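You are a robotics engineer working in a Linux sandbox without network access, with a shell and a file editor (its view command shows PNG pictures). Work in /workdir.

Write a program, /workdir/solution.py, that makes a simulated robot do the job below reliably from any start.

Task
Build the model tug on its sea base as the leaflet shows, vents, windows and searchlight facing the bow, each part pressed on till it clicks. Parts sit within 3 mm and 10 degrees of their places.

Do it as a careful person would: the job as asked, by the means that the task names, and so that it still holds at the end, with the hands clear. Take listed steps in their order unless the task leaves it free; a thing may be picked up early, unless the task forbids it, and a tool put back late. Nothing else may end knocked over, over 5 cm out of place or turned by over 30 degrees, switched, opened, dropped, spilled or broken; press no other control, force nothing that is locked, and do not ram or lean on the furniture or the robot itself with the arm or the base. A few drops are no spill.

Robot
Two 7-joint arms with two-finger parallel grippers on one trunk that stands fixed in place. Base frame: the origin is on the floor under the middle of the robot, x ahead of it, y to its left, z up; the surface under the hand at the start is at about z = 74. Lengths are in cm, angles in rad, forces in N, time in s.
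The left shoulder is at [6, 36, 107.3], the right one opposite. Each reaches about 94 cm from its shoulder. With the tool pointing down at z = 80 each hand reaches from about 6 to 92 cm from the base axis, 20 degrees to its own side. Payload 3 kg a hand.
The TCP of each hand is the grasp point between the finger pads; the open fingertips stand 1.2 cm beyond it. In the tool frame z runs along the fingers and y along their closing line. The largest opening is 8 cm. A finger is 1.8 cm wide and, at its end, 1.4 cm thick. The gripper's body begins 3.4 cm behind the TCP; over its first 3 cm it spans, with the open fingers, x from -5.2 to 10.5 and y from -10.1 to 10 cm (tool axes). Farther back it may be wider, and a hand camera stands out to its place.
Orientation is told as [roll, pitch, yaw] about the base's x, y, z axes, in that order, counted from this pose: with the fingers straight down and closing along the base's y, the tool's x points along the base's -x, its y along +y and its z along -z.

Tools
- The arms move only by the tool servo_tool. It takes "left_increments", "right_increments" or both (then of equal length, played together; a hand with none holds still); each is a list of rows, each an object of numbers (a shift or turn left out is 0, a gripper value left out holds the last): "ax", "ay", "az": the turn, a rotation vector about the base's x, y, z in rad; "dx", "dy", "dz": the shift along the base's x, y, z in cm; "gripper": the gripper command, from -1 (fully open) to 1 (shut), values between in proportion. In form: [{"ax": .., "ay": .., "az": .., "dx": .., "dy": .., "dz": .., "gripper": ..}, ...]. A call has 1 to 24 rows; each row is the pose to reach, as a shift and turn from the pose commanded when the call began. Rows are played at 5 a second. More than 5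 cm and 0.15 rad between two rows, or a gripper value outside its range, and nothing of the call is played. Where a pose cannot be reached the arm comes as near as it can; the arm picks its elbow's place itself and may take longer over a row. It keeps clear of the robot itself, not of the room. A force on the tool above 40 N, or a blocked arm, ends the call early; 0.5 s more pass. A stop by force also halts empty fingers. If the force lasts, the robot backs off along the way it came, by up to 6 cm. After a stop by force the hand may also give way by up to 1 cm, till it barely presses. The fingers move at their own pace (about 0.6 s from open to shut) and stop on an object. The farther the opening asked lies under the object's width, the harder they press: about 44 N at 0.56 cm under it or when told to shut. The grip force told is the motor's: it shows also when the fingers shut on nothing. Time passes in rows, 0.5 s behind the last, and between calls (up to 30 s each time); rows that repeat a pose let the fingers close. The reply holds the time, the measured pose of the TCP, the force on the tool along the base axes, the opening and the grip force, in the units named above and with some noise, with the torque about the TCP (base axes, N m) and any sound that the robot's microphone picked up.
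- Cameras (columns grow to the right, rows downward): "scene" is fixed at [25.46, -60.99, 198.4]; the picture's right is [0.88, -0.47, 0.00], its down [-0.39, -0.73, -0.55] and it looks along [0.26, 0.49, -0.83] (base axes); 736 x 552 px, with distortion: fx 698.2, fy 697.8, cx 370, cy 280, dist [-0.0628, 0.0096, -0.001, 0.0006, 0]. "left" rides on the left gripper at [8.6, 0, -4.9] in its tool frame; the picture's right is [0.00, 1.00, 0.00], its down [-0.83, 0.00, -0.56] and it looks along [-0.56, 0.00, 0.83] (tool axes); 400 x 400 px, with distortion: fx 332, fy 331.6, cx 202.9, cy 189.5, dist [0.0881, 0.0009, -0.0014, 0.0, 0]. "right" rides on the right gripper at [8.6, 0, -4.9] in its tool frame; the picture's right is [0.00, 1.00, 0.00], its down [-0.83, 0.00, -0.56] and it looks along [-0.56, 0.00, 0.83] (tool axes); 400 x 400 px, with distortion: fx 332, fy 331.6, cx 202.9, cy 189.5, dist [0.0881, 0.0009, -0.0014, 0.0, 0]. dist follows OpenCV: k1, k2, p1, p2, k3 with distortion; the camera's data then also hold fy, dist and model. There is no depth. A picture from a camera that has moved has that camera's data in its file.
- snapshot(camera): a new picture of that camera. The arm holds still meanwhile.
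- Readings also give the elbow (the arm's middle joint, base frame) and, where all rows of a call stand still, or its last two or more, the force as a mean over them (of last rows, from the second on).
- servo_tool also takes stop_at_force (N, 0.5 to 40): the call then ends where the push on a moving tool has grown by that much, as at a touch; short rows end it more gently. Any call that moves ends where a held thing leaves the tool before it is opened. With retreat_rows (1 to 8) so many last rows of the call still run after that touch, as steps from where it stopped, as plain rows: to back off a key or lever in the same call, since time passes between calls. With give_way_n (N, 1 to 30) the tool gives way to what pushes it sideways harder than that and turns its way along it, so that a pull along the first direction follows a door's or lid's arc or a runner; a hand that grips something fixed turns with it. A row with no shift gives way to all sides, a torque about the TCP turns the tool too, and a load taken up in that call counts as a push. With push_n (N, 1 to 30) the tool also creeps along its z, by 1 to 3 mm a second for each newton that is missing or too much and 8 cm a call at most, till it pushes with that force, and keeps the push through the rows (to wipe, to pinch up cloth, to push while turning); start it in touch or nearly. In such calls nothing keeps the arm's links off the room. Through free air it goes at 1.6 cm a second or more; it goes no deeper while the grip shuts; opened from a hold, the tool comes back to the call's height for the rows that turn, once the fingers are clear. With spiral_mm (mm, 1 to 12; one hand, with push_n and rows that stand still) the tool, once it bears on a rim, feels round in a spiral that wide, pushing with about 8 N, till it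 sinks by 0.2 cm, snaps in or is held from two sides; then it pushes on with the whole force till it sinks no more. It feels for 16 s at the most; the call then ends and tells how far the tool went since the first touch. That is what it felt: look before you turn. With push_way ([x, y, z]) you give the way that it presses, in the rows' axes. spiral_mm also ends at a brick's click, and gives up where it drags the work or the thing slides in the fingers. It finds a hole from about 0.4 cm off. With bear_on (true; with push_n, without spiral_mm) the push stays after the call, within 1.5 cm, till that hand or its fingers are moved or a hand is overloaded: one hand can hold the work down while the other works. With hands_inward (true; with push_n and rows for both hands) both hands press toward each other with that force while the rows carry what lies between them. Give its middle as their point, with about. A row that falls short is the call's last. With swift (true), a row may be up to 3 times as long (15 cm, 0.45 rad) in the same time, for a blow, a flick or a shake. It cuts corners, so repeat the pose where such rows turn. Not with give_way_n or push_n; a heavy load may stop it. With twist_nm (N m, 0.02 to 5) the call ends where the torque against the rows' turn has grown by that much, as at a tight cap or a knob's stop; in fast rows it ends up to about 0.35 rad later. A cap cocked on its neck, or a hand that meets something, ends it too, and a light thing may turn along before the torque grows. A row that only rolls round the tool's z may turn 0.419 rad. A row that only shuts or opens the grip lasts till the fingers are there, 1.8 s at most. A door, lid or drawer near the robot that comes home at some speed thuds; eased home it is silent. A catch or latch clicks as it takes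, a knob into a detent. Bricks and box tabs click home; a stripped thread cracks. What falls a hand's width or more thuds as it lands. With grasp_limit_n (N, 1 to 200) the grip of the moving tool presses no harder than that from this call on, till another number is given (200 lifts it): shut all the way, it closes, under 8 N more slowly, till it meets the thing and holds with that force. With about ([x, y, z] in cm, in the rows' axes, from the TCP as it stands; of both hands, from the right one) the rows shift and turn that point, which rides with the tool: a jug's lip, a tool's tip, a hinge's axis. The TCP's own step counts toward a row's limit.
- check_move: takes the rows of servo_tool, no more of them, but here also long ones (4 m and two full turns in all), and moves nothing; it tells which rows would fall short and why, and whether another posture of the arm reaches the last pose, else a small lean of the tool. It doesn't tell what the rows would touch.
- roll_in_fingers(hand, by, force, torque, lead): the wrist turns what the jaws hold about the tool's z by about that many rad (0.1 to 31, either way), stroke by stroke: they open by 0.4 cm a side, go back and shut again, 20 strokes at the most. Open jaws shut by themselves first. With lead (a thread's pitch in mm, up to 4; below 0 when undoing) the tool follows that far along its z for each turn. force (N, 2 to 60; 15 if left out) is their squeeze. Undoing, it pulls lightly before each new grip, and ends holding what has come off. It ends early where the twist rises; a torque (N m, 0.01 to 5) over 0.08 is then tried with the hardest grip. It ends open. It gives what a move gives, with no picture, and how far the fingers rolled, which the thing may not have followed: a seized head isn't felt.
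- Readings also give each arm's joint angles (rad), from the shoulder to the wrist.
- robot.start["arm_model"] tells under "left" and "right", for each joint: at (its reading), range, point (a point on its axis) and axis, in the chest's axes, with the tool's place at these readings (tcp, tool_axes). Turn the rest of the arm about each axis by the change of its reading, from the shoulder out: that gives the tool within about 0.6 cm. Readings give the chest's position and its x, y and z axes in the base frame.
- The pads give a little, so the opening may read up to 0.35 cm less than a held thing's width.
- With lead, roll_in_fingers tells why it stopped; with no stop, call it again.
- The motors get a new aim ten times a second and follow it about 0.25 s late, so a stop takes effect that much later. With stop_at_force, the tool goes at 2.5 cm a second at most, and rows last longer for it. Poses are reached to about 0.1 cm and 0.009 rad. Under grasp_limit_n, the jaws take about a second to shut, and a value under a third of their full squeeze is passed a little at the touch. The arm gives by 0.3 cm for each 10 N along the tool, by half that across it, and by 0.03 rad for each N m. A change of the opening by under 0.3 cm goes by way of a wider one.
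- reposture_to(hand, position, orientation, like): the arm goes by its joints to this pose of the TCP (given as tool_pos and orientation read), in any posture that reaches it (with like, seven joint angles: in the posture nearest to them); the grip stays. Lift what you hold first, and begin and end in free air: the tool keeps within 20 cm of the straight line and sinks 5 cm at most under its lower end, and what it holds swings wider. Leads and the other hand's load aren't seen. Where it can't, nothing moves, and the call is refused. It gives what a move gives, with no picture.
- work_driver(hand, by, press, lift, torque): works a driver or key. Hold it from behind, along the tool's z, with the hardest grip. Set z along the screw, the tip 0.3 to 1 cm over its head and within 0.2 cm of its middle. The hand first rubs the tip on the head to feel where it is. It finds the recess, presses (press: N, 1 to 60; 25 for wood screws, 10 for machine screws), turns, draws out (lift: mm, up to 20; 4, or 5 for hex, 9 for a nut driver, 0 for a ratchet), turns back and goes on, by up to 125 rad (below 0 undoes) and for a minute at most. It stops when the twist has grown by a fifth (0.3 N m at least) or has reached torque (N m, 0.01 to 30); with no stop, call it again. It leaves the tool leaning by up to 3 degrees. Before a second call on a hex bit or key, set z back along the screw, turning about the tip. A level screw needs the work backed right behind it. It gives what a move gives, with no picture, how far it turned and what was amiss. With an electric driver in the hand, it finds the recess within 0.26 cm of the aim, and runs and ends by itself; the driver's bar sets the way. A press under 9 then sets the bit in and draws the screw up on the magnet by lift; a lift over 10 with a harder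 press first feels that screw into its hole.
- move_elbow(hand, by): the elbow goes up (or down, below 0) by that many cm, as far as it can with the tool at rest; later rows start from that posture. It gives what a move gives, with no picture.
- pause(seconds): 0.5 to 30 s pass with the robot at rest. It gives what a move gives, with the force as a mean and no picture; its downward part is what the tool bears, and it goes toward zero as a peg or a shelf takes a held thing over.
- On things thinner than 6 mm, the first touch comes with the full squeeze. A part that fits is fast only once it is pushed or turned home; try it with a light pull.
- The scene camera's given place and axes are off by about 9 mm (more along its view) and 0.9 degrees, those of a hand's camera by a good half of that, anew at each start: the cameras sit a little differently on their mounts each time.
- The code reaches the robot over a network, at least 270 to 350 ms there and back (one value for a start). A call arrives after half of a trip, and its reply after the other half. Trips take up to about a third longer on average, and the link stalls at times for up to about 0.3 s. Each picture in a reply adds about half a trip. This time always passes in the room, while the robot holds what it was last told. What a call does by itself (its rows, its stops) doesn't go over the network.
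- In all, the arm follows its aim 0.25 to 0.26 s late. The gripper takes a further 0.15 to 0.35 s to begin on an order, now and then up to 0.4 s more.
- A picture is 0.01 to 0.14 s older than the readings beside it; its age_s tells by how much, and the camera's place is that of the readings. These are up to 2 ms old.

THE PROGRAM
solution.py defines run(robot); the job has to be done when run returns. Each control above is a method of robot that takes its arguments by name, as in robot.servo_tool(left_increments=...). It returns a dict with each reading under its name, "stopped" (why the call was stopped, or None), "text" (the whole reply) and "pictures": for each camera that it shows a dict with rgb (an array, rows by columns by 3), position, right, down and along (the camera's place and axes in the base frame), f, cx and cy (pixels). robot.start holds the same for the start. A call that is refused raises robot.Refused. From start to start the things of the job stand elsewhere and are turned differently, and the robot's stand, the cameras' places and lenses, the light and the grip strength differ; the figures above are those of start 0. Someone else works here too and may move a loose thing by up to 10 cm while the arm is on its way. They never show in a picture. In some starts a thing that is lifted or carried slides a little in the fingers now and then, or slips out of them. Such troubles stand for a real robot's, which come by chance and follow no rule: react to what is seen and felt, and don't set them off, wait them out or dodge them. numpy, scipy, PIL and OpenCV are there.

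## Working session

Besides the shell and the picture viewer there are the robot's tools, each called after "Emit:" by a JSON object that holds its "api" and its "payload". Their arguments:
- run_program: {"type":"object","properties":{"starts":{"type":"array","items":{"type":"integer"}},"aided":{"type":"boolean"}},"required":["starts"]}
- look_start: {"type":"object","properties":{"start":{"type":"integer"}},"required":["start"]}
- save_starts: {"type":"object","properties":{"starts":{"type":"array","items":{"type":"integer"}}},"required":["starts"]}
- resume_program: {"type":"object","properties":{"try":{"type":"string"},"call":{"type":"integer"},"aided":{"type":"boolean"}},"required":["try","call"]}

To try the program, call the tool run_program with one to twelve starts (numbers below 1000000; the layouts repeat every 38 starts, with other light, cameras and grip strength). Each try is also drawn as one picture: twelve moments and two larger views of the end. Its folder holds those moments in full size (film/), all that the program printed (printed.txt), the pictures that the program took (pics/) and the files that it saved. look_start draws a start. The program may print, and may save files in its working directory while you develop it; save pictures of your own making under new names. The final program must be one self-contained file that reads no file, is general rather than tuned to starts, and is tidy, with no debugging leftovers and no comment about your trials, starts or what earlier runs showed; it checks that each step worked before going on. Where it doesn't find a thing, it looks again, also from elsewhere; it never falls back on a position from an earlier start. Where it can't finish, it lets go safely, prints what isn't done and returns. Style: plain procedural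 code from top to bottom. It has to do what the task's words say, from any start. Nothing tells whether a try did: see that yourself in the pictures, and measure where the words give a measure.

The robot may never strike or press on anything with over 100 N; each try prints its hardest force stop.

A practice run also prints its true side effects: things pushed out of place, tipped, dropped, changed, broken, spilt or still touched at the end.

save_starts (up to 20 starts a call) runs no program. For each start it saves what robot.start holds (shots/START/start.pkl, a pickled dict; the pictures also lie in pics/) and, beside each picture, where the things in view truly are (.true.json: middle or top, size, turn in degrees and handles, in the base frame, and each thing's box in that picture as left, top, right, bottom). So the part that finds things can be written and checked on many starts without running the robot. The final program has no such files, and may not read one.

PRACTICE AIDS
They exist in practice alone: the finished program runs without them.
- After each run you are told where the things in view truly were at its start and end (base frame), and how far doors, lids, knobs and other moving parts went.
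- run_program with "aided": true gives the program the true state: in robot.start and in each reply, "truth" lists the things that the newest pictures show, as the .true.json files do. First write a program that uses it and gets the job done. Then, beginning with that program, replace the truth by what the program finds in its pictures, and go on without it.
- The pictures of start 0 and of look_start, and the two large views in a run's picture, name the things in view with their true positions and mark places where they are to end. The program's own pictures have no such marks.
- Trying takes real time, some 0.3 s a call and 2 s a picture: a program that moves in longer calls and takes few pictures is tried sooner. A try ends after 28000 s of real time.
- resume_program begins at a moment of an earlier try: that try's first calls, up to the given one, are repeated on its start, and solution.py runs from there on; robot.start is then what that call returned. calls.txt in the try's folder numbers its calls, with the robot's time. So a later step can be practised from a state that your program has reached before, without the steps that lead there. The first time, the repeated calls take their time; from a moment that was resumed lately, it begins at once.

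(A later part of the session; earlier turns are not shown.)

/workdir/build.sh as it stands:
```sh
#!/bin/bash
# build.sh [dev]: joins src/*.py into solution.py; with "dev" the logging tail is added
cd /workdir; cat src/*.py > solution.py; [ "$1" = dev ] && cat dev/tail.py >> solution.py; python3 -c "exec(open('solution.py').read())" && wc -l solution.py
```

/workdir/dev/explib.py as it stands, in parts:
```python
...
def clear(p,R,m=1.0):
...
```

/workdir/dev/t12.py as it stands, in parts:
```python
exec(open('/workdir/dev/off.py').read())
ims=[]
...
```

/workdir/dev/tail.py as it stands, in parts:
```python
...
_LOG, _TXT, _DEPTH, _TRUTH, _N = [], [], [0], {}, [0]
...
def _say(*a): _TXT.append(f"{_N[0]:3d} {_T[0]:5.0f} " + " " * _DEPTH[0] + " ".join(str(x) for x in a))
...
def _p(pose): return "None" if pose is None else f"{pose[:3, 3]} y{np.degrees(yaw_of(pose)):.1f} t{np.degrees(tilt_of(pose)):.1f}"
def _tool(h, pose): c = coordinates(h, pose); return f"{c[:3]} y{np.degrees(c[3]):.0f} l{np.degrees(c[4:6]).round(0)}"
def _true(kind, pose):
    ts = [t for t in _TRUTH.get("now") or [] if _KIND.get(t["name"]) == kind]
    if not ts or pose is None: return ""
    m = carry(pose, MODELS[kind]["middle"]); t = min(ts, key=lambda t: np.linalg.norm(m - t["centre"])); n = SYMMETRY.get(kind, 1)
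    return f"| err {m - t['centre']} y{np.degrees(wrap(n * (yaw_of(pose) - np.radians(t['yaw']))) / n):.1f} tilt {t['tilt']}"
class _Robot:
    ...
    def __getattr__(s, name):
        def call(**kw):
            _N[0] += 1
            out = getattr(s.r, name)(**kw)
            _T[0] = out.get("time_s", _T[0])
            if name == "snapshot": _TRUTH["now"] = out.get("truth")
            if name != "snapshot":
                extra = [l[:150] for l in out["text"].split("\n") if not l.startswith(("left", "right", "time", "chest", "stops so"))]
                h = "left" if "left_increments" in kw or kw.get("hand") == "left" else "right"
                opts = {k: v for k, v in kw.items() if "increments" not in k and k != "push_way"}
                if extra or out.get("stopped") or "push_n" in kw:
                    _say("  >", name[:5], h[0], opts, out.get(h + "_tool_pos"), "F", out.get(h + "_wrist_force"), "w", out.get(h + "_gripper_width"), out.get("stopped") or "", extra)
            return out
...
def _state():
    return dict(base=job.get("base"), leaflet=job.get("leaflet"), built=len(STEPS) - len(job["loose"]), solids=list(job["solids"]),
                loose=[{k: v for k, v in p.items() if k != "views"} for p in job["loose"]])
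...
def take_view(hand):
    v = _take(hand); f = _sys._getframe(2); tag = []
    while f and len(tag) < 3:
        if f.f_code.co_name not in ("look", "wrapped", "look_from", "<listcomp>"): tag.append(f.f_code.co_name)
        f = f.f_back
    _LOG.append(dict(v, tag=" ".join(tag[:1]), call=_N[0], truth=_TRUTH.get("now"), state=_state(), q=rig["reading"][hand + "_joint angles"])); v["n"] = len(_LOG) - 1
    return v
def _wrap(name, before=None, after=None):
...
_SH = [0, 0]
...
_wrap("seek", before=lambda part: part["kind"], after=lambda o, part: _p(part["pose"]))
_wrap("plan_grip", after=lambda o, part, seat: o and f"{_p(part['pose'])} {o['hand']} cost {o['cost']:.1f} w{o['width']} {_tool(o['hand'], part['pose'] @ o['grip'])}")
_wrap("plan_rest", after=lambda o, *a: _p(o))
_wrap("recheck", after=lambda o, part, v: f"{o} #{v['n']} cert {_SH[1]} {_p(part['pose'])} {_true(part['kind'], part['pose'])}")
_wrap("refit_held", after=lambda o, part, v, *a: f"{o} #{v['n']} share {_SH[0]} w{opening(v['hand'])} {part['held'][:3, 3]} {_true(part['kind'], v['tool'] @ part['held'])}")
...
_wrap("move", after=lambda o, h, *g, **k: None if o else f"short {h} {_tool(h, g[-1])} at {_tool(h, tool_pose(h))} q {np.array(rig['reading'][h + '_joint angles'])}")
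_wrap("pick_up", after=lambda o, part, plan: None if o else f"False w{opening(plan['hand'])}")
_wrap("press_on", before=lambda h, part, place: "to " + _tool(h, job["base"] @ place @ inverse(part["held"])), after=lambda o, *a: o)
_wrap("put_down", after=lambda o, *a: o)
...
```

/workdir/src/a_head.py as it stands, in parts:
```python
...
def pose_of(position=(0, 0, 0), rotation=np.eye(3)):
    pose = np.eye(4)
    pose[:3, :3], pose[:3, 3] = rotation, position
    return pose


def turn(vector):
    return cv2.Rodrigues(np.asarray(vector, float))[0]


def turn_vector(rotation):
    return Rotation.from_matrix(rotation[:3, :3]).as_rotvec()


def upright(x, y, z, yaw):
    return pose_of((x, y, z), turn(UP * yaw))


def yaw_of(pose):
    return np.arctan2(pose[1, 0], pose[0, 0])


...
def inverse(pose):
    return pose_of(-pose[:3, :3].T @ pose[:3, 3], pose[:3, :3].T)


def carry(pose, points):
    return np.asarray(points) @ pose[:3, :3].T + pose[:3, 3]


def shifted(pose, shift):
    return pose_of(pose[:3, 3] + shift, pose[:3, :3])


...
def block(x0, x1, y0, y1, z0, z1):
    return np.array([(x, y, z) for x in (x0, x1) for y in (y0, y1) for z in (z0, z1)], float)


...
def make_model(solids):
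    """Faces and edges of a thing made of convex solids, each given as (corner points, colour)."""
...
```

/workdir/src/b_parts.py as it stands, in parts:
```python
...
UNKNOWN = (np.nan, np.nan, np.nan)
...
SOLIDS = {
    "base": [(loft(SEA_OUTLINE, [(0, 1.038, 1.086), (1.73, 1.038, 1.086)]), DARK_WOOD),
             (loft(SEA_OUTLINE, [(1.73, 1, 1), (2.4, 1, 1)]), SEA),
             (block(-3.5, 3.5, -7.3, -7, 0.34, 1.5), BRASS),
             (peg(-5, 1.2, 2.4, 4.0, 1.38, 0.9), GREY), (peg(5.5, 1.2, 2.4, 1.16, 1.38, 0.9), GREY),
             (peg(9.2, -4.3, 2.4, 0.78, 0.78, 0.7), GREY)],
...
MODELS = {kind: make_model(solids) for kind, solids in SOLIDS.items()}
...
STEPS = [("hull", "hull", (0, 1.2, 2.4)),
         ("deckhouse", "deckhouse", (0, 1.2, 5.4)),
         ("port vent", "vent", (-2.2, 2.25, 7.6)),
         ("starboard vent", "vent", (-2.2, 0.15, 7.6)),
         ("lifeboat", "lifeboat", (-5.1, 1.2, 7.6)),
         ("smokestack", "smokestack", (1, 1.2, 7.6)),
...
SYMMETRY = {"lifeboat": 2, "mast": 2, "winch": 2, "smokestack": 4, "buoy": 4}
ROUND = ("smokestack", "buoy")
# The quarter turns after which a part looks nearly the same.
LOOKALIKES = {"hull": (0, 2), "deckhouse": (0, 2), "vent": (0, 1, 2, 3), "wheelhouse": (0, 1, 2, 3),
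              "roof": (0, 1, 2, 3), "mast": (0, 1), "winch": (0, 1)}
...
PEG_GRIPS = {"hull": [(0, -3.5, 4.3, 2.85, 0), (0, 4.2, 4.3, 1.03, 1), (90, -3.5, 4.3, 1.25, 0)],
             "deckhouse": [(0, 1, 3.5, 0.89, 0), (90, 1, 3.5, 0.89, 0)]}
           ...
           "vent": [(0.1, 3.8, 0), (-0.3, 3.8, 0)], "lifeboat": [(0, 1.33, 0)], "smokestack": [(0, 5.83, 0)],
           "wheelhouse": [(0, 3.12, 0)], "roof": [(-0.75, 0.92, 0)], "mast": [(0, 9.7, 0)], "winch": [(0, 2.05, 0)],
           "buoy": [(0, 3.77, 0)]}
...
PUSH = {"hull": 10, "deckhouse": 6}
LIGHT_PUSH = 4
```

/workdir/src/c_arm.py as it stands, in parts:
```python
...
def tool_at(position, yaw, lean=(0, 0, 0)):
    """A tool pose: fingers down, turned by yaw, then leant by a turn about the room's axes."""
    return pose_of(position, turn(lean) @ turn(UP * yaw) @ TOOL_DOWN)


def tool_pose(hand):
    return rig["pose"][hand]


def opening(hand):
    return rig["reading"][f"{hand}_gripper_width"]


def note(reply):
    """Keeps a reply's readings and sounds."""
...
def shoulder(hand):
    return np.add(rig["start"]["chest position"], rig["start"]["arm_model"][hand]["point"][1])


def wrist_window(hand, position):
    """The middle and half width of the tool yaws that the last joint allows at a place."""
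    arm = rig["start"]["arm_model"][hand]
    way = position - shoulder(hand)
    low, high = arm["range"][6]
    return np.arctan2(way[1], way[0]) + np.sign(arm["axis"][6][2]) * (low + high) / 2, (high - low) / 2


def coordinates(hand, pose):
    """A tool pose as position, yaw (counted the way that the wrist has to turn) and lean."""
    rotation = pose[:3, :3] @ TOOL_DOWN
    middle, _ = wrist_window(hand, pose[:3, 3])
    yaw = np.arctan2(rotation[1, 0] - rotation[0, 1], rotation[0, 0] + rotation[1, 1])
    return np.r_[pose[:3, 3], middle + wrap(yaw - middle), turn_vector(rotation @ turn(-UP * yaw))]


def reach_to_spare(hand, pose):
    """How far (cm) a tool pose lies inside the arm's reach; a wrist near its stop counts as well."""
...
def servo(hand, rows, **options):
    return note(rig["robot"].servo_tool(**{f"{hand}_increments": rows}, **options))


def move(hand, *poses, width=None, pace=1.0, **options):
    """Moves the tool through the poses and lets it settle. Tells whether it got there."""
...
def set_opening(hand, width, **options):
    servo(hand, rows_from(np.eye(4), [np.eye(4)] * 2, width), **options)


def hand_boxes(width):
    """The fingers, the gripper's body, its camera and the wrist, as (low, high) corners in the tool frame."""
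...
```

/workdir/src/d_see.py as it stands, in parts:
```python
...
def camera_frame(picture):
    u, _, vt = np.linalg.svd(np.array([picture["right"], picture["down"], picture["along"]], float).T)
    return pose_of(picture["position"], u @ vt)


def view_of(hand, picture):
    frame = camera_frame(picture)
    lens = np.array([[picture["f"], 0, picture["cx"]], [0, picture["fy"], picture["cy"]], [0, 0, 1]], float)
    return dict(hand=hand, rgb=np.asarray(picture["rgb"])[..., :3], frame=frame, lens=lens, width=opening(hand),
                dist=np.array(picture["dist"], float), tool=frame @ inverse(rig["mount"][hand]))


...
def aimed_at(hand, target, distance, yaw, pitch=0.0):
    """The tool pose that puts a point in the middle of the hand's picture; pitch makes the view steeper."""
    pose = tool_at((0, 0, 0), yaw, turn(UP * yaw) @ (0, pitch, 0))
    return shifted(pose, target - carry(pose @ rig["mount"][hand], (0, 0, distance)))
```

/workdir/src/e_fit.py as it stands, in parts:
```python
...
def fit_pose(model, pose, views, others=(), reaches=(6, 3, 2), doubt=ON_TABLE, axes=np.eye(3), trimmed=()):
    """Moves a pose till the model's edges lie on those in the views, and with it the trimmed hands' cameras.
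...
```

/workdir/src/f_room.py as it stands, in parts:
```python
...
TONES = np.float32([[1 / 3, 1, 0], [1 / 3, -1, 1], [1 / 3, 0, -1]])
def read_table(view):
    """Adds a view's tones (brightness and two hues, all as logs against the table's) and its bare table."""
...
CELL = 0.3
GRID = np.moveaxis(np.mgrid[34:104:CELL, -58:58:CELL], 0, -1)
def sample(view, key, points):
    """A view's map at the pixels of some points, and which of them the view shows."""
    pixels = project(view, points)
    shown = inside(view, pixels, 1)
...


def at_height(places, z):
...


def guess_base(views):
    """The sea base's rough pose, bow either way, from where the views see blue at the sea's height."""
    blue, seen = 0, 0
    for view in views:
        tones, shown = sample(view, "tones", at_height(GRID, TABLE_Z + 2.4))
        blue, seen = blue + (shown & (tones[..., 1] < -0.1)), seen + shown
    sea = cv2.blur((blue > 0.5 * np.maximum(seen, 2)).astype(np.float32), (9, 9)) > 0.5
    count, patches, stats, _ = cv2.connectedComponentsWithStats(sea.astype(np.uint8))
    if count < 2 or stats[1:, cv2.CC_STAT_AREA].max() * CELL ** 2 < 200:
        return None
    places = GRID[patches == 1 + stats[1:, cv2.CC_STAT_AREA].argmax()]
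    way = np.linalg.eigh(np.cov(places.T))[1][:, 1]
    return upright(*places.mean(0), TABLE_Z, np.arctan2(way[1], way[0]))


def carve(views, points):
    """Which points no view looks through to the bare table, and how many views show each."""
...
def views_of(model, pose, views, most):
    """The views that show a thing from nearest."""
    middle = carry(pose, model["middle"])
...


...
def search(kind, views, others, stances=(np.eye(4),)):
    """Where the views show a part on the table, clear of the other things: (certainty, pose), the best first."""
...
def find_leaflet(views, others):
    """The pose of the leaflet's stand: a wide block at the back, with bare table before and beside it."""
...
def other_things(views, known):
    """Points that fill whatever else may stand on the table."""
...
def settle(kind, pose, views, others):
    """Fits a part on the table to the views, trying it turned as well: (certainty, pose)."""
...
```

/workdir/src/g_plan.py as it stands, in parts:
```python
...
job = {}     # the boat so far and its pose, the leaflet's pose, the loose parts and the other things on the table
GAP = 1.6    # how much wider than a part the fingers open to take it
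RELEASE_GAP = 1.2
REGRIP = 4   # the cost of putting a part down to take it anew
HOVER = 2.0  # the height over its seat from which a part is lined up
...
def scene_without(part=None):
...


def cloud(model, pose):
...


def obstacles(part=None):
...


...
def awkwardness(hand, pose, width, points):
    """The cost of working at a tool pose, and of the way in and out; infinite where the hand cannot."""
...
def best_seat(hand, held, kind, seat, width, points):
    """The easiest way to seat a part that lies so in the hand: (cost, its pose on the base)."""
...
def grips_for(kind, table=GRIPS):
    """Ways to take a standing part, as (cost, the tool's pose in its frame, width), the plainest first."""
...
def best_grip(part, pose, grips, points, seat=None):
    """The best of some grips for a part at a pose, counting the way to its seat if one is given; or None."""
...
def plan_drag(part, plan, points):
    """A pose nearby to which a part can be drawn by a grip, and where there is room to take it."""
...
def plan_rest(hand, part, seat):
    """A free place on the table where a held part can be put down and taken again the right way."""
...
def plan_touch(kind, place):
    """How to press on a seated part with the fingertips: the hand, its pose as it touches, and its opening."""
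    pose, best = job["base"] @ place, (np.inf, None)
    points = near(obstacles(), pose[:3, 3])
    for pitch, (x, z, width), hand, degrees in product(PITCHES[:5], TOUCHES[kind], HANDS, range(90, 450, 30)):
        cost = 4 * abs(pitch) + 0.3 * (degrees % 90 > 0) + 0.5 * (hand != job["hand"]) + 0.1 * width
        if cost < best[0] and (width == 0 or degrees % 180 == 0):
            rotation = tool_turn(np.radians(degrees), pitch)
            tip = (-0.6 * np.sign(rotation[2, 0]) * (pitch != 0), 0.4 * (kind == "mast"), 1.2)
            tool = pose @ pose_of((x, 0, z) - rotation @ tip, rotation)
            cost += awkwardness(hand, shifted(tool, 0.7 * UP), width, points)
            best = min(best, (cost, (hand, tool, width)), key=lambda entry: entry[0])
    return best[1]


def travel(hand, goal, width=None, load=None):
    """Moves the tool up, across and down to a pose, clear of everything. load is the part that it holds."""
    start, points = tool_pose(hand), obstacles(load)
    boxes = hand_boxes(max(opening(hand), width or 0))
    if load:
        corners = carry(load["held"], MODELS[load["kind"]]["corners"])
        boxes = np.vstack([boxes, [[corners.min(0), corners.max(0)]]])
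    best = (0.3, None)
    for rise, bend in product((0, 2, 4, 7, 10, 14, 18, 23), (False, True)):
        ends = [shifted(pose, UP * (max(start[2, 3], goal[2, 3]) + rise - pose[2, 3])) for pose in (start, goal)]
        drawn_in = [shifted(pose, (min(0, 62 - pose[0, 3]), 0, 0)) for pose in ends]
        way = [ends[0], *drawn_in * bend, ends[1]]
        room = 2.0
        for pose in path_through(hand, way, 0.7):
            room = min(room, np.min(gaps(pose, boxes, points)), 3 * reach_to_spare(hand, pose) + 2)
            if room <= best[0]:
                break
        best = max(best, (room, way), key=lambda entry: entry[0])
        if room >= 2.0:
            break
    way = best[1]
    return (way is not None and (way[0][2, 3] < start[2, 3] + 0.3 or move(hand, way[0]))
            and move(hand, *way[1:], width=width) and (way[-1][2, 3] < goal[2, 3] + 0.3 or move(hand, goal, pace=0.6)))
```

```bash
cd /workdir && python3 - <<'EOF'
p='src/b_parts.py'; s=open(p).read()
s=s.replace('"roof": [(-0.75, 0.92, 0)]','"roof": [(-0.2, 2.25, 0)]')
s=s.replace('''ROUND = ("smokestack", "buoy")
''','''ROUND = ("smokestack", "buoy")
LONG = ("hull", "deckhouse")
''')
open(p,'w').write(s)
p='src/g_plan.py'; s=open(p).read()
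s=s.replace('0.4 * (kind == "mast")','0.4 * (kind in ("mast", "roof"))')
s=s.replace('''def travel(hand, goal, width=None, load=None):
    """Moves the tool up, across and down to a pose, clear of everything. load is the part that it holds."""
    start, points = tool_pose(hand), obstacles(load)
    boxes = hand_boxes(max(opening(hand), width or 0))
    if load:
''','''def load_of(hand):
    return next((part for part in job["loose"] if part["held"] is not None and hand == job["hand"]), None)


def travel(hand, goal, width=None):
    """Moves the tool and what it holds up, across and down to a pose, clear of everything."""
    start, points, load = tool_pose(hand), obstacles(), load_of(hand)
    boxes = hand_boxes(max(opening(hand), width or 0))
    if load:
        width = None
''')
open(p,'w').write(s)
p='src/f_room.py'; s=open(p).read()
s=s.replace('''    sea = cv2.blur((blue > 0.5 * np.maximum(seen, 2)).astype(np.float32), (9, 9)) > 0.5
    count, patches, stats, _ = cv2.connectedComponentsWithStats(sea.astype(np.uint8))
''','''    sea = cv2.blur((blue > 0.5 * np.maximum(seen, 2)).astype(np.float32), (5, 5)) > 0.5
    sea = cv2.morphologyEx(sea.astype(np.uint8), cv2.MORPH_CLOSE, np.ones((int(closing / CELL),) * 2))
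    count, patches, stats, _ = cv2.connectedComponentsWithStats(sea)
''').replace('''def guess_base(views):
    """The sea base's rough pose, bow either way, from where the views see blue at the sea's height."""''','''def guess_base(views, closing=1.5):
    """The sea base's rough pose, bow either way, from where the views see blue at the sea's height.
    Gaps in the blue are closed up to the given width."""''')
open(p,'w').write(s)
EOF
cat > src/h_job.py <<'EOF'


# ---------------------------------------------------------------- looking round

LOOK_Z = 103.0
SURVEY = [(42, 10, 0.0), (44, 30, 0.0), (52, 10, 0.9), (70, 8, 0.1), (71, 32, -0.1), (60, 38, -1.2)]
SURE = 0.25  # the certainty from which a part counts as seen


def look(hand):
    return read_table(take_view(hand))


def park_pose(hand):
    return tool_at((38, 44 * SIDE[hand], 105), -0.9 * SIDE[hand])


def park(hand):
    """Takes a hand out of the way, and its arm back to an easy posture."""
    pose = park_pose(hand)
    if np.linalg.norm(tool_pose(hand)[:3, 3] - pose[:3, 3]) < 2:
        return True
    if not (travel(hand, pose, 8) if "others" in job else move(hand, pose, width=8)):
        return False
    joints = rig["reading"][f"{hand}_joint angles"]
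    easy = rig["easy"].setdefault(hand, joints)
    if np.abs(np.subtract(joints, easy)).max() > 0.6:
        try:
            note(rig["robot"].reposture_to(hand=hand, position=pose[:3, 3].tolist(), like=easy,
                                           orientation=[0, 0, -0.9 * SIDE[hand]]))
        except rig["robot"].Refused:
            pass
    return True


def look_from(hand, poses):
    """Views from those of the poses that the hand gets to."""
    if not park(OTHER[hand]):
        return []
    if "others" not in job:
        return [look(hand) for pose in poses if reach_to_spare(hand, pose) > 0.5 and move(hand, pose, width=8)]
    points = obstacles()
    return [look(hand) for pose in poses if awkwardness(hand, pose, 8, points) < 1.5 and travel(hand, pose, 8)]


def look_round(hand, target, distance):
    """Views of a point from three sides."""
    heading = np.arctan2(*(target - shoulder(hand))[1::-1])
    return look_from(hand, [aimed_at(hand, target, distance, heading + yaw, -0.1) for yaw in (-0.9, 0, 0.9)])


def survey(aside=0):
    """Views of the whole table from both hands; aside varies the viewpoints."""
    return [view for hand in HANDS for view in look_from(hand, [
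        tool_at((x - 3 * aside, SIDE[hand] * (y + 3 * aside), LOOK_Z), SIDE[hand] * (yaw - 0.3 * aside))
        for x, y, yaw in SURVEY])]


def calibrate(views):
    """Finds the sea base, and on it how each camera truly sits on its hand. Adds its views to the others."""
    guess = guess_base(views)
    if guess is None:
        return None
    for hand in HANDS[::-1]:
        middle, _ = wrist_window(hand, guess[:3, 3])
        views += look_from(hand, [aimed_at(hand, guess[:3, 3] + 2 * UP, 28, middle + SIDE[hand] * yaw, pitch)
                                  for yaw, pitch in ((-1.9, 0.15), (0, 0), (1.9, 0.15))])
    guess, fits = guess_base(views), []
    for yaw in (0, np.pi):
        rig["trim"] = {hand: np.eye(4) for hand in HANDS}
        fit = fit_pose(MODELS["base"], guess @ upright(0, 0, 0, yaw), views, (), (30, 20, 12, 6, 3, 2), trimmed=HANDS)
        fits.append((*fit, rig["trim"]))
    pose, share, rig["trim"] = max(fits, key=lambda fit: fit[1])
    return pose if share > 0.68 else None


def calibrate_closely(views):
    """Refines the base's pose and the cameras' mounts with close views of the sea from opposite sides."""
    target = carry(job["base"], (7, -1.5, 2.4))
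    for hand in HANDS:
        middle, _ = wrist_window(hand, target)
        views = views + look_from(hand, [aimed_at(hand, target, 15, middle + yaw) for yaw in (-1.6, 0, 1.6)])
    job["base"] = fit_pose(MODELS["base"], job["base"], views, scene_without()[1:], (6, 3, 2, 2), trimmed=HANDS)[0]


def map_table():
    """Looks over the table till it knows the base, the leaflet's stand and all else that stands there."""
    views = [read_table(view_of(hand, rig["start"]["pictures"][hand])) for hand in HANDS]
    for attempt in range(3):
        views += survey(attempt)
        job["base"] = calibrate(views)
        job["leaflet"] = None if job["base"] is None else find_leaflet(views, [(job["boat"], job["base"])])
        if job["leaflet"] is not None:
            break
        views = []
    else:
        return False
    for part in sorted(job["loose"], key=lambda part: -MODELS[part["kind"]]["radius"]):
        spot(part, views)
    job["others"] = other_things(views, scene_without())
    taken, seen = carve(views, at_height(GRID, TABLE_Z + 0.6))
    job["bare"] = cv2.erode((~taken & (seen > 1)).astype(np.uint8), np.ones((15, 15))) > 0
    calibrate_closely(views)
    return True


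def spot(part, views):
    """Seeks a part in some views, and tells whether it is there."""
    found = search(part["kind"], views, scene_without(part))
    if found and found[0][0] > SURE:
        part.update(pose=found[0][1], views=views_of(MODELS[part["kind"]], found[0][1], views, 4), socket=False)
    else:
        part["pose"] = None
    return part["pose"] is not None


def seek(part):
    """Looks for a part round where it last was, then over the whole table."""
    if part["last"] is not None:
        if spot(part, look_round("left" if part["last"][1] > 0 else "right", np.r_[part["last"][:2], TABLE_Z], 36)):
            return True
    return spot(part, survey(1)) or spot(part, survey(-1))


def recheck(part, view):
    """Refits a loose part to a close view, and tells whether it is still about where it was."""
    kind, others = part["kind"], scene_without(part)
    pose, share = fit_pose(MODELS[kind], part["pose"], [view], others, (18, 9, 4, 2) if kind in LONG else (12, 6, 3, 2))
    moved = np.linalg.norm((pose - part["pose"])[:3, 3])
    if share < 0.45 or (kind == "hull" and moved > 0.8):
        part.update(last=part["pose"][:3, 3], pose=None)
        return False
    part["views"] = [view] + part["views"] * int(moved < 0.4)
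    pose = settle(kind, pose, part["views"], others)[1]
    if kind in ROUND:
        pose = upright(*pose[:3, 3], yaw_of(part["pose"]))
    change, part["pose"] = inverse(part["pose"]) @ pose, pose
    return np.linalg.norm(change[:3, 3]) < 0.8 and abs(yaw_of(change)) < 0.2


def fit_boat(pose, views, others=(), reaches=(9, 4, 2, 2)):
    return fit_pose(job["boat"], pose, views, [*scene_without()[1:], *others], reaches, (1, 1, 1e-4, 1e-5, 1e-5, 0.1))


def refit_boat(views, others=()):
    """Refits the boat to some views, and tells whether it is still about where it was."""
    pose, share = fit_boat(job["base"], views, others)
    change = inverse(job["base"]) @ pose
    if share > 0.45:
        trust = 0.5 if np.linalg.norm(change[:3, 3]) < 0.2 and abs(yaw_of(change)) < 0.015 else 1
        job["base"] = job["base"] @ upright(*trust * change[:3, 3], trust * yaw_of(change))
    return share > 0.45


def find_boat(hand):
    """Looks for the boat round where it last was, and tells whether it is there."""
    for distance in (40, 46):
        views = look_round(hand, job["base"][:3, 3], distance)
        guess = guess_base(views, 12)
        starts = [job["base"]] + ([] if guess is None else [guess @ upright(0, 0, 0, yaw) for yaw in (0, np.pi)])
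        pose, share = max((fit_boat(start, views, (), (30, 20, 12, 6, 3, 2)) for start in starts),
                          key=lambda fit: fit[1])
        if share > 0.6:
            job["base"] = pose
            return True
    return False


# ---------------------------------------------------------------- handling a part

SLIDING = (0.2, 0.05, 0.1, 0.01, 0.02, 0.01)  # how far a part may have moved in the fingers, in the tool's axes


def holds(hand, part):
    return abs(opening(hand) - part["width"]) < 0.4 and opening(hand) > 0.1


def refit_held(part, view, doubt):
    """Refits how a part lies in the fingers, and tells whether the view shows it so."""
    pose, share = fit_pose(MODELS[part["kind"]], view["tool"] @ part["held"], [view], scene_without(part),
                           (12, 6, 3, 2), doubt, view["tool"][:3, :3])
    if share > 0.45:
        part["held"] = inverse(view["tool"]) @ pose
    return share > 0.45


def back_off(hand, width):
    """Opens the fingers and draws them back along themselves."""
    set_opening(hand, min(width, 8))
    move(hand, shifted(tool_pose(hand), -3.5 * tool_pose(hand)[:3, 2]), pace=0.3)


def grasp(part, plan, force=200):
    """Shuts the fingers on a part by a planned grip, after a last close look. Tells whether they have it."""
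    hand, grip, wide = plan["hand"], plan["grip"], plan["width"] + GAP
    top = (cloud(MODELS[part["kind"]], part["pose"]) - (part["pose"] @ grip)[:3, 3])[:, 2].max()
    ready = part["pose"] @ grip @ pose_of((0, 0, (top + 3.5) / (part["pose"] @ grip)[2, 2]))
    job["hand"] = hand
    if park(OTHER[hand]) and travel(hand, ready, wide):
        if not recheck(part, look(hand)):
            return False
        if move(hand, part["pose"] @ grip, stop_at_force=8):
            set_opening(hand, 0, grasp_limit_n=force)
            if -0.45 < opening(hand) - plan["width"] < 0.5 and opening(hand) > 0.1:
                return True
        back_off(hand, wide)
    part["failed"].append((hand, part["pose"] @ grip))
    park(hand)
    return False


def pick_up(part, plan):
    """Takes a part and lifts it. Tells whether it is in the hand."""
    hand = plan["hand"]
    if not grasp(part, plan):
        return False
    held = inverse(tool_pose(hand)) @ part["pose"]
    level = abs((part["pose"] @ plan["grip"])[2, 1]) < 0.05
    if level:
        held = shifted(held, (0, inverse(plan["grip"])[1, 3] - held[1, 3], 0))
    part.update(held=held, width=opening(hand), last=part["pose"][:3, 3], pose=None)
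    refit_held(part, look(hand), (0.15, 0.002 if level else 0.15, 0.02, 0.003, 0.003, 0.04))
    move(hand, shifted(tool_pose(hand), 3 * UP), pace=0.4)
    return holds(hand, part)


def drag(part):
    """Draws a long part by a peg to where it can be taken. Tells whether it could try."""
    points = obstacles(part)
    plan = best_grip(part, part["pose"], grips_for(part["kind"], PEG_GRIPS), points)
    goal = plan and plan_drag(part, plan, points)
    if goal is None:
        return False
    if grasp(part, plan, 12):
        move(plan["hand"], goal @ inverse(part["pose"]) @ tool_pose(plan["hand"]), pace=0.2, stop_at_force=8)
        back_off(plan["hand"], plan["width"] + GAP)
        part.update(pose=None, last=goal[:3, 3])
    return True


def socket_yaw(part, view, pose):
    """How the square socket in a round part's underside is turned in the part's frame, or None."""
    square = np.moveaxis(np.mgrid[-2:2:0.025, -2:2:0.025], 0, -1)
    tones, _ = sample(view, "tones", carry(pose, at_height(square, 0)))
    hue = (np.log(SOLIDS[part["kind"]][0][1]) @ TONES)[1:]
    coloured = (tones[..., 1:] @ hue / (hue @ hue) > 0.5).astype(np.uint8)
    outlines = cv2.findContours(coloured, cv2.RETR_EXTERNAL, cv2.CHAIN_APPROX_NONE)[0]
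    if not outlines:
        return None
    face = cv2.fillConvexPoly(np.zeros_like(coloured), cv2.convexHull(max(outlines, key=cv2.contourArea)), 1)
    face = cv2.erode(face, cv2.getStructuringElement(cv2.MORPH_ELLIPSE, (17, 17))) > 0
    if not face.any():
        return None
    dark = face & (tones[..., 0] < np.mean(np.percentile(tones[face, 0], (10, 70))))
    count, patches, stats, _ = cv2.connectedComponentsWithStats(dark.astype(np.uint8))
    if count < 2:
        return None
    hole = square[patches == 1 + stats[1:, cv2.CC_STAT_AREA].argmax()] @ (1, 1j)
    hole -= hole.mean()
    corners = np.sum(hole ** 4) / np.sum(np.abs(hole) ** 4)
    return np.angle(-corners) / 4 if abs(corners) > 0.25 and 0.4 < len(hole) * 0.025 ** 2 < 1.4 else None


def read_socket(hand, part):
    """Shows a round part's underside to the other hand, to learn how its socket is turned."""
    side, other = SIDE[hand], OTHER[hand]
    ready = tool_at((50, 14 * side, 104), 0)
    shown = tool_at((50, 12 * side, 104), 0, (-side * np.pi / 2, 0, 0))
    if travel(hand, ready) and move(hand, shown) and holds(hand, part):
        for distance, pitch in ((16, -0.97), (18, -0.8), (15, -1.05)):
            viewpoint = aimed_at(other, (shown @ part["held"])[:3, 3], distance, side * np.pi / 2, pitch)
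            move(other, shifted(viewpoint, (0, -8 * side, 0)), viewpoint)
            yaw = socket_yaw(part, look(other), tool_pose(hand) @ part["held"])
            if yaw is not None:
                part.update(held=part["held"] @ upright(0, 0, 0, yaw), socket=True)
                break
        move(other, shifted(viewpoint, (0, -12 * side, 0)), park_pose(other))
    if tool_pose(hand)[2, 3] > 100:
        move(hand, ready)
    return part["socket"]


def let_go(hand, part):
    part.update(held=None, last=tool_pose(hand)[:3, 3])
    back_off(hand, part["width"] + RELEASE_GAP)


def put_down(hand, part, seat):
    """Stands a held part on a free place of the table."""
    pose = plan_rest(hand, part, seat)
    if pose is None or not travel(hand, shifted(pose, HOVER * UP) @ inverse(part["held"])):
        return False
    refit_held(part, look(hand), SLIDING)
    move(hand, shifted(pose, -0.3 * UP) @ inverse(part["held"]), stop_at_force=3)
    let_go(hand, part)
    part.update(pose=pose, views=[])
    return True


# ---------------------------------------------------------------- pressing parts on

def open_joints():
    """How many of the parts on the boat have not been heard to click, or have popped loose since."""
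    return len(job["built"]) - rig["heard"].count("snap") + rig["heard"].count("pop")


def push_down(hand, force, **options):
    servo(hand, [{}] * 6, push_n=force, push_way=[0, 0, -1], **(options or dict(give_way_n=1)))


def line_up(hand, part):
    """Looks at a held part and the boat under it, and tells whether the boat is still about where it was."""
    view = look(hand)
    refit_held(part, view, SLIDING)
    load = [(MODELS[part["kind"]], view["tool"] @ part["held"])]
    if part["kind"] not in LONG and refit_boat([view], load):
        return True
    load.append((make_model([(block(*box.T.ravel()), UNKNOWN) for box in hand_boxes(opening(hand))]), view["tool"]))
    pose, share = fit_boat(job["base"], [look(OTHER[hand])], load)
    return share > 0.4 and np.linalg.norm((pose - job["base"])[:3, 3]) < 1


def press_on(hand, part, place):
    """Lines a held part up over its place on the boat and pushes it onto its peg. Tells whether it went on."""
    def over(height, ahead=0.0, aside=0.0):
        tool = shifted(job["base"] @ place, height * UP) @ inverse(part["held"])
        return shifted(tool, turn(UP * yaw_of(tool)) @ (ahead, aside, 0))

    def seated():
        return open_joints() < before or tool_pose(hand)[2, 3] < over(0.25)[2, 3]

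    kind, before = part["kind"], open_joints()
    if not travel(hand, over(HOVER)):
        return False
    if not line_up(hand, part):
        find_boat(OTHER[hand])
        park(OTHER[hand])
        return False
    move(hand, over(1.25))
    for ahead, aside in ((0, 0), (0.18, 0), (-0.18, 0), (0, 0.18), (0, -0.18), (0.36, 0), (-0.36, 0)):
        if not (move(hand, over(1.1, ahead, aside)) and holds(hand, part)):
            break
        push_down(hand, 2 if kind == "roof" else PUSH.get(kind, LIGHT_PUSH))
        if kind in LONG and not seated():
            push_down(hand, PUSH[kind] + 4, spiral_mm=3)
        if seated():
            return True
    move(hand, over(HOVER), pace=0.3)
    return False


def touch(kind, place, factor=1.0):
    """Presses on a part of the boat with the fingertips. Gives how much too high it stands, or None."""
    plan = plan_touch(kind, place)
    if plan is None:
        return None
    hand, tool, width = plan
    job["hand"] = hand
    if not (park(OTHER[hand]) and travel(hand, shifted(tool, 2 * UP), width)):
        return None
    move(hand, shifted(tool, 0.5 * UP), stop_at_force=3)
    push_down(hand, factor * PUSH.get(kind, LIGHT_PUSH))
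    height = tool_pose(hand)[2, 3] - tool[2, 3]
    move(hand, shifted(tool_pose(hand), 2.5 * UP), pace=0.3)
    return height


def set_built(built):
    job["built"] = built
    job["boat"] = make_model(SOLIDS["base"] + [(carry(place, points), colour) for kind, place in built
                                               for points, colour in SOLIDS[kind]])


def press_home(part, place):
    """Presses a part home that was let go on its peg. Tells whether it sits there."""
    before = open_joints()
    set_built([*job["built"], (part["kind"], place)])
    height = touch(part["kind"], place)
    if open_joints() > max(before, 0) and height is not None and abs(height) > 0.3:
        set_built(job["built"][:-1])
        return False
    job["loose"] = [other for other in job["loose"] if other is not part]
    return True


def close_joints(factors):
    """Presses on the boat's parts, the newest first, till every joint has clicked."""
    for factor, (kind, place) in product(factors, job["built"][::-1]):
        if open_joints() > 0:
            touch(kind, place, factor)


def fit_part(kind, seat):
    """Brings a loose part of a kind to its seat, with as many new tries as it needs. Tells whether it is on."""
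    part = min((part for part in job["loose"] if part["kind"] == kind), key=lambda part: part["pose"] is None)
    for attempt in range(14):
        if part["pose"] is None and not seek(part):
            return False
        known = kind not in ROUND or part["socket"]
        plan = best_grip(part, part["pose"], grips_for(kind), obstacles(part), seat if known else None)
        if kind in LONG and (plan is None or plan["cost"] > 9) and drag(part):
            continue
        if plan is None:
            return False
        hand = plan["hand"]
        if kind in LONG:
            yaw = coordinates(hand, job["base"] @ upright(*seat, 0) @ plan["grip"])[3]
            views = look_from(hand, [aimed_at(hand, carry(job["base"], seat), 20, yaw)])
            if not (refit_boat(views) or find_boat(hand)):
                return False
        if pick_up(part, plan) and (known or read_socket(hand, part)):
            for _ in range(2):
                cost, place = best_seat(hand, part["held"], kind, seat, part["width"], obstacles(part))
                if cost < REGRIP + attempt and holds(hand, part) and press_on(hand, part, place):
                    let_go(hand, part)
                    if press_home(part, place):
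                        return True
                    break
        if part["held"] is not None and not holds(hand, part):
            part.update(last=tool_pose(hand)[:3, 3], held=None)
        if part["held"] is not None and not put_down(hand, part, seat):
            return False
    return False


# ---------------------------------------------------------------- the job

def run(robot):
    rig.update(robot=robot, start=robot.start, reading={}, pose={}, heard=[], table={}, easy={},
               trim={hand: np.eye(4) for hand in HANDS})
    note(robot.start)
    rig["mount"] = {hand: inverse(tool_pose(hand)) @ camera_frame(robot.start["pictures"][hand]) for hand in HANDS}
    job.clear()
    job.update(hand=None, loose=[dict(kind=kind, pose=None, last=None, held=None, socket=False, failed=[])
                                 for _, kind, _ in STEPS])
    set_built([])
    if not map_table():
        print("Not done: the sea base or the leaflet was not found.")
        return
    for number, (name, kind, seat) in enumerate(STEPS):
        if not fit_part(kind, seat):
            print("Not done:", ", ".join(step[0] for step in STEPS[number:]))
            break
        close_joints((1.5,))
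    close_joints((1, 2))
    if open_joints() > 0:
        print("Not done: a joint has not clicked.")
    for hand in HANDS:
        park(hand)
EOF
python3 - <<'EOF'
p='/workdir/dev/tail.py'; s=open(p).read()
s=s.replace('solids=list(job["solids"])','parts=list(job["built"])')
s=s.replace('''_wrap("plan_grip", after=lambda o, part, seat: o and f"{_p(part['pose'])} {o['hand']} cost {o['cost']:.1f} w{o['width']} {_tool(o['hand'], part['pose'] @ o['grip'])}")''',
'''_wrap("grasp", before=lambda part, o, *a: f"{_p(part['pose'])} {o['hand']} cost {o['cost']:.1f} w{o['width']:.2f} {_tool(o['hand'], part['pose'] @ o['grip'])}", after=lambda r, part, o, *a: None if r else f"False w{opening(o['hand'])}")
_wrap("plan_drag", after=lambda o, *a: _p(o))
_wrap("calibrate_closely", after=lambda o, v: f"{_SH[0]} {_p(job['base'])} {_true('base', job['base'])} {[(rig['trim'][h][:3, 3], turn_vector(rig['trim'][h]) * 100) for h in HANDS]}")
_wrap("touch", after=lambda o, kind, *a: f"{kind} {o if o is None else round(o, 2)} open {open_joints()}")
_wrap("find_boat", after=lambda o, *a: f"{o} {_SH[0]} {_p(job['base'])}")
_wrap("line_up", after=lambda o, h, part: None if o and part["kind"] not in LONG else f"{o} share {_SH[0]}")''')
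s=s.replace('''_wrap("pick_up", after=lambda o, part, plan: None if o else f"False w{opening(plan['hand'])}")\n''','')
s=s.replace('''if k != "push_way"''','''if k != "push_way"''').replace('''and k != "push_way"}''','''and k not in ("push_way", "give_way_n", "like", "position", "orientation")}''')
s=s.replace('''if extra or out.get("stopped") or "push_n" in kw:''','''if extra or out.get("stopped") or "push_n" in kw or name == "reposture_to":''')
s=s.replace('''            if name == "snapshot": _TRUTH["now"] = out.get("truth")
''','''            if name == "snapshot":
                _TRUTH["now"] = out.get("truth")
                if "heard" in out["text"]: _say("  > snapshot", out["text"][:200])
''')
s=s.replace('''_wrap("recheck", after=lambda o, part, v: f"{o} #{v['n']} cert {_SH[1]} ''','''_wrap("recheck", after=lambda o, part, v: f"{o} #{v['n']} share {_SH[0]} cert {_SH[1]} ''')
open(p,'w').write(s)
p='/workdir/dev/off.py'; s=open(p).read()
s+='''
def restore(path,n):
    """Sets job/rig to the state at view n of a log."""
    D=pickle.load(open(path,'rb')); st=D['log'][n]['state']
    job.update(base=st['base'],leaflet=st['leaflet'],loose=[dict(p,views=[],failed=p.get('failed',[])) for p in st['loose']],others=D['others'],bare=D['bare'],hand=D['log'][n]['hand'])
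    set_built(st.get('parts',[]))
'''
open(p,'w').write(s)
EOF
cat > dev/t13.py <<'EOF'
exec(open('/workdir/dev/off.py').read())
def T_(h,p): c=coordinates(h,p); return f"{h[0]} y{np.degrees(c[3]):.0f} l{np.degrees(c[4:6]).round(0)}"
for s in sys.argv[1:]:
    path=f'runs/010_start{s}/log.pkl'; log,T=load(path); restore(path,19)
    for name,kind,seat in STEPS:
        part=[p for p in job['loose'] if p['kind']==kind][0]; t=time.time()
        if part['pose'] is None: print(name,'unknown'); continue
        plan=best_grip(part,part['pose'],grips_for(kind),obstacles(part),seat)
        out=f"{s} {name:14s} "+(f"{plan['cost']:.1f} {T_(plan['hand'],part['pose']@plan['grip'])}" if plan else 'None')
        if kind in LONG and (plan is None or plan['cost']>9):
            pg=best_grip(part,part['pose'],grips_for(kind,PEG_GRIPS),obstacles(part)); g=pg and plan_drag(part,pg,obstacles(part))
            out+=f" drag {pg and (round(pg['cost'],1),pg['width'],T_(pg['hand'],part['pose']@pg['grip']))} {part['pose'][:2,3]} -> {None if g is None else g[:2,3]}"
        place=upright(*seat,0); set_built([*job['built'],(kind,place)]); job['loose']=[p for p in job['loose'] if p is not part]
        pt=plan_touch(kind,place); print(out,'| touch',pt and T_(*pt[:2]),f"{time.time()-t:.1f}s")
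    print('final',[(k[:4],(lambda pt:pt and (T_(*pt[:2]),pt[2]))(plan_touch(k,p))) for k,p in job['built']])
EOF
./build.sh dev && OPENBLAS_NUM_THREADS=1 python3 dev/t13.py 16 11
```

```text
1477 solution.py
16 hull           9.3 l y-86 l[-10. -16.] drag (np.float64(0.8), 2.85, 'l y3 l[-0.  0.]') [78.597  7.571] -> [74.354 11.814] | touch l y6 l[-0.  0.] 5.4s
16 deckhouse      4.2 l y-61 l[ 0. -0.] | touch l y-84 l[-0.  0.] 1.6s
16 port vent      1.3 r y21 l[0. 0.] | touch l y6 l[-0.  0.] 1.8s
16 starboard vent 2.3 r y-69 l[-20.  -8.] | touch l y6 l[-0.  0.] 2.0s
16 lifeboat       4.4 r y-54 l[9. 7.] | touch l y-84 l[-0.  0.] 1.4s
16 smokestack     1.7 r y62 l[-0. -0.] | touch l y6 l[-0.  0.] 9.0s
16 wheelhouse     2.4 l y-42 l[-0. -0.] | touch l y6 l[-0.  0.] 1.4s
16 roof           4.3 l y-76 l[-0.  0.] | touch l y6 l[-0.  0.] 2.0s
16 mast           2.1 r y110 l[-0. -0.] | touch l y6 l[-0.  0.] 1.8s
16 winch          0.5 l y-116 l[ 0. -0.] | touch l y-84 l[-0.  0.] 1.6s
16 buoy           2.0 l y-70 l[40. 14.] | touch l y6 l[  1. -11.] 5.3s
final [('hull', ('l y-84 l[-0.  0.]', 0)), ('deck', ('l y-84 l[-0.  0.]', 2.2)), ('vent', ('l y-84 l[-0.  0.]', 0)), ('vent', ('l y-84 l[-0.  0.]', 0)), ('life', ('l y-84 l[-0.  0.]', 0)), ('smok', ('l y6 l[-0.  0.]', 0)), ('whee', ('l y-84 l[11.  1.]', 0)), ('roof', ('l y6 l[-0.  0.]', 0)), ('mast', ('l y6 l[-0.  0.]', 0)), ('winc', ('l y-84 l[-0.  0.]', 0)), ('buoy', ('l y6 l[  1. -11.]', 0))]
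11 hull           8.2 l y-88 l[  1. -15.] | touch l y0 l[-0.  0.] 1.1s
11 deckhouse      0.3 l y-15 l[-0. -0.] | touch l y-90 l[-0.  0.] 0.8s
11 port vent      2.7 r y-76 l[-21.  -5.] | touch l y0 l[-0.  0.] 1.7s
11 starboard vent 0.7 l y-103 l[-0.  0.] | touch l y0 l[-0.  0.] 1.3s
11 lifeboat       0.6 r y157 l[ 0. -0.] | touch l y-90 l[-0.  0.] 1.0s
11 smokestack     1.7 r y-19 l[ 0. -0.] | touch l y0 l[-0.  0.] 2.6s
11 wheelhouse     0.9 r y142 l[-0. -0.] | touch l y0 l[-0.  0.] 1.2s
11 roof           1.5 l y47 l[-8.  8.] | touch l y0 l[-0.  0.] 1.3s
11 mast           2.0 r y122 l[-0.  0.] | touch l y0 l[-0.  0.] 1.3s
11 winch          1.3 l y-77 l[ 0. -0.] | touch l y-90 l[-0.  0.] 1.5s
11 buoy           2.4 l y50 l[-32.  27.] | touch l y0 l[  0. -11.] 5.5s
final [('hull', ('l y-90 l[-0.  0.]', 0)), ('deck', ('l y-90 l[-0.  0.]', 2.2)), ('vent', ('l y-90 l[-0.  0.]', 0)), ('vent', ('l y-90 l[-0.  0.]', 0)), ('life', ('l y-90 l[-0.  0.]', 0)), ('smok', ('l y0 l[-0.  0.]', 0)), ('whee', ('l y-90 l[11.  0.]', 0)), ('roof', ('l y0 l[-0.  0.]', 0)), ('mast', ('l y0 l[-0.  0.]', 0)), ('winc', ('l y-90 l[-0.  0.]', 0)), ('buoy', ('l y0 l[  0. -11.]', 0))]
```

```bash
cd /workdir && sed -i 's/pose, best = job\["base"\] @ place, (np.inf, None)/pose, best = job["base"] @ place, (5, None)/' src/g_plan.py && ./build.sh dev
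```

```text
1477 solution.py
```

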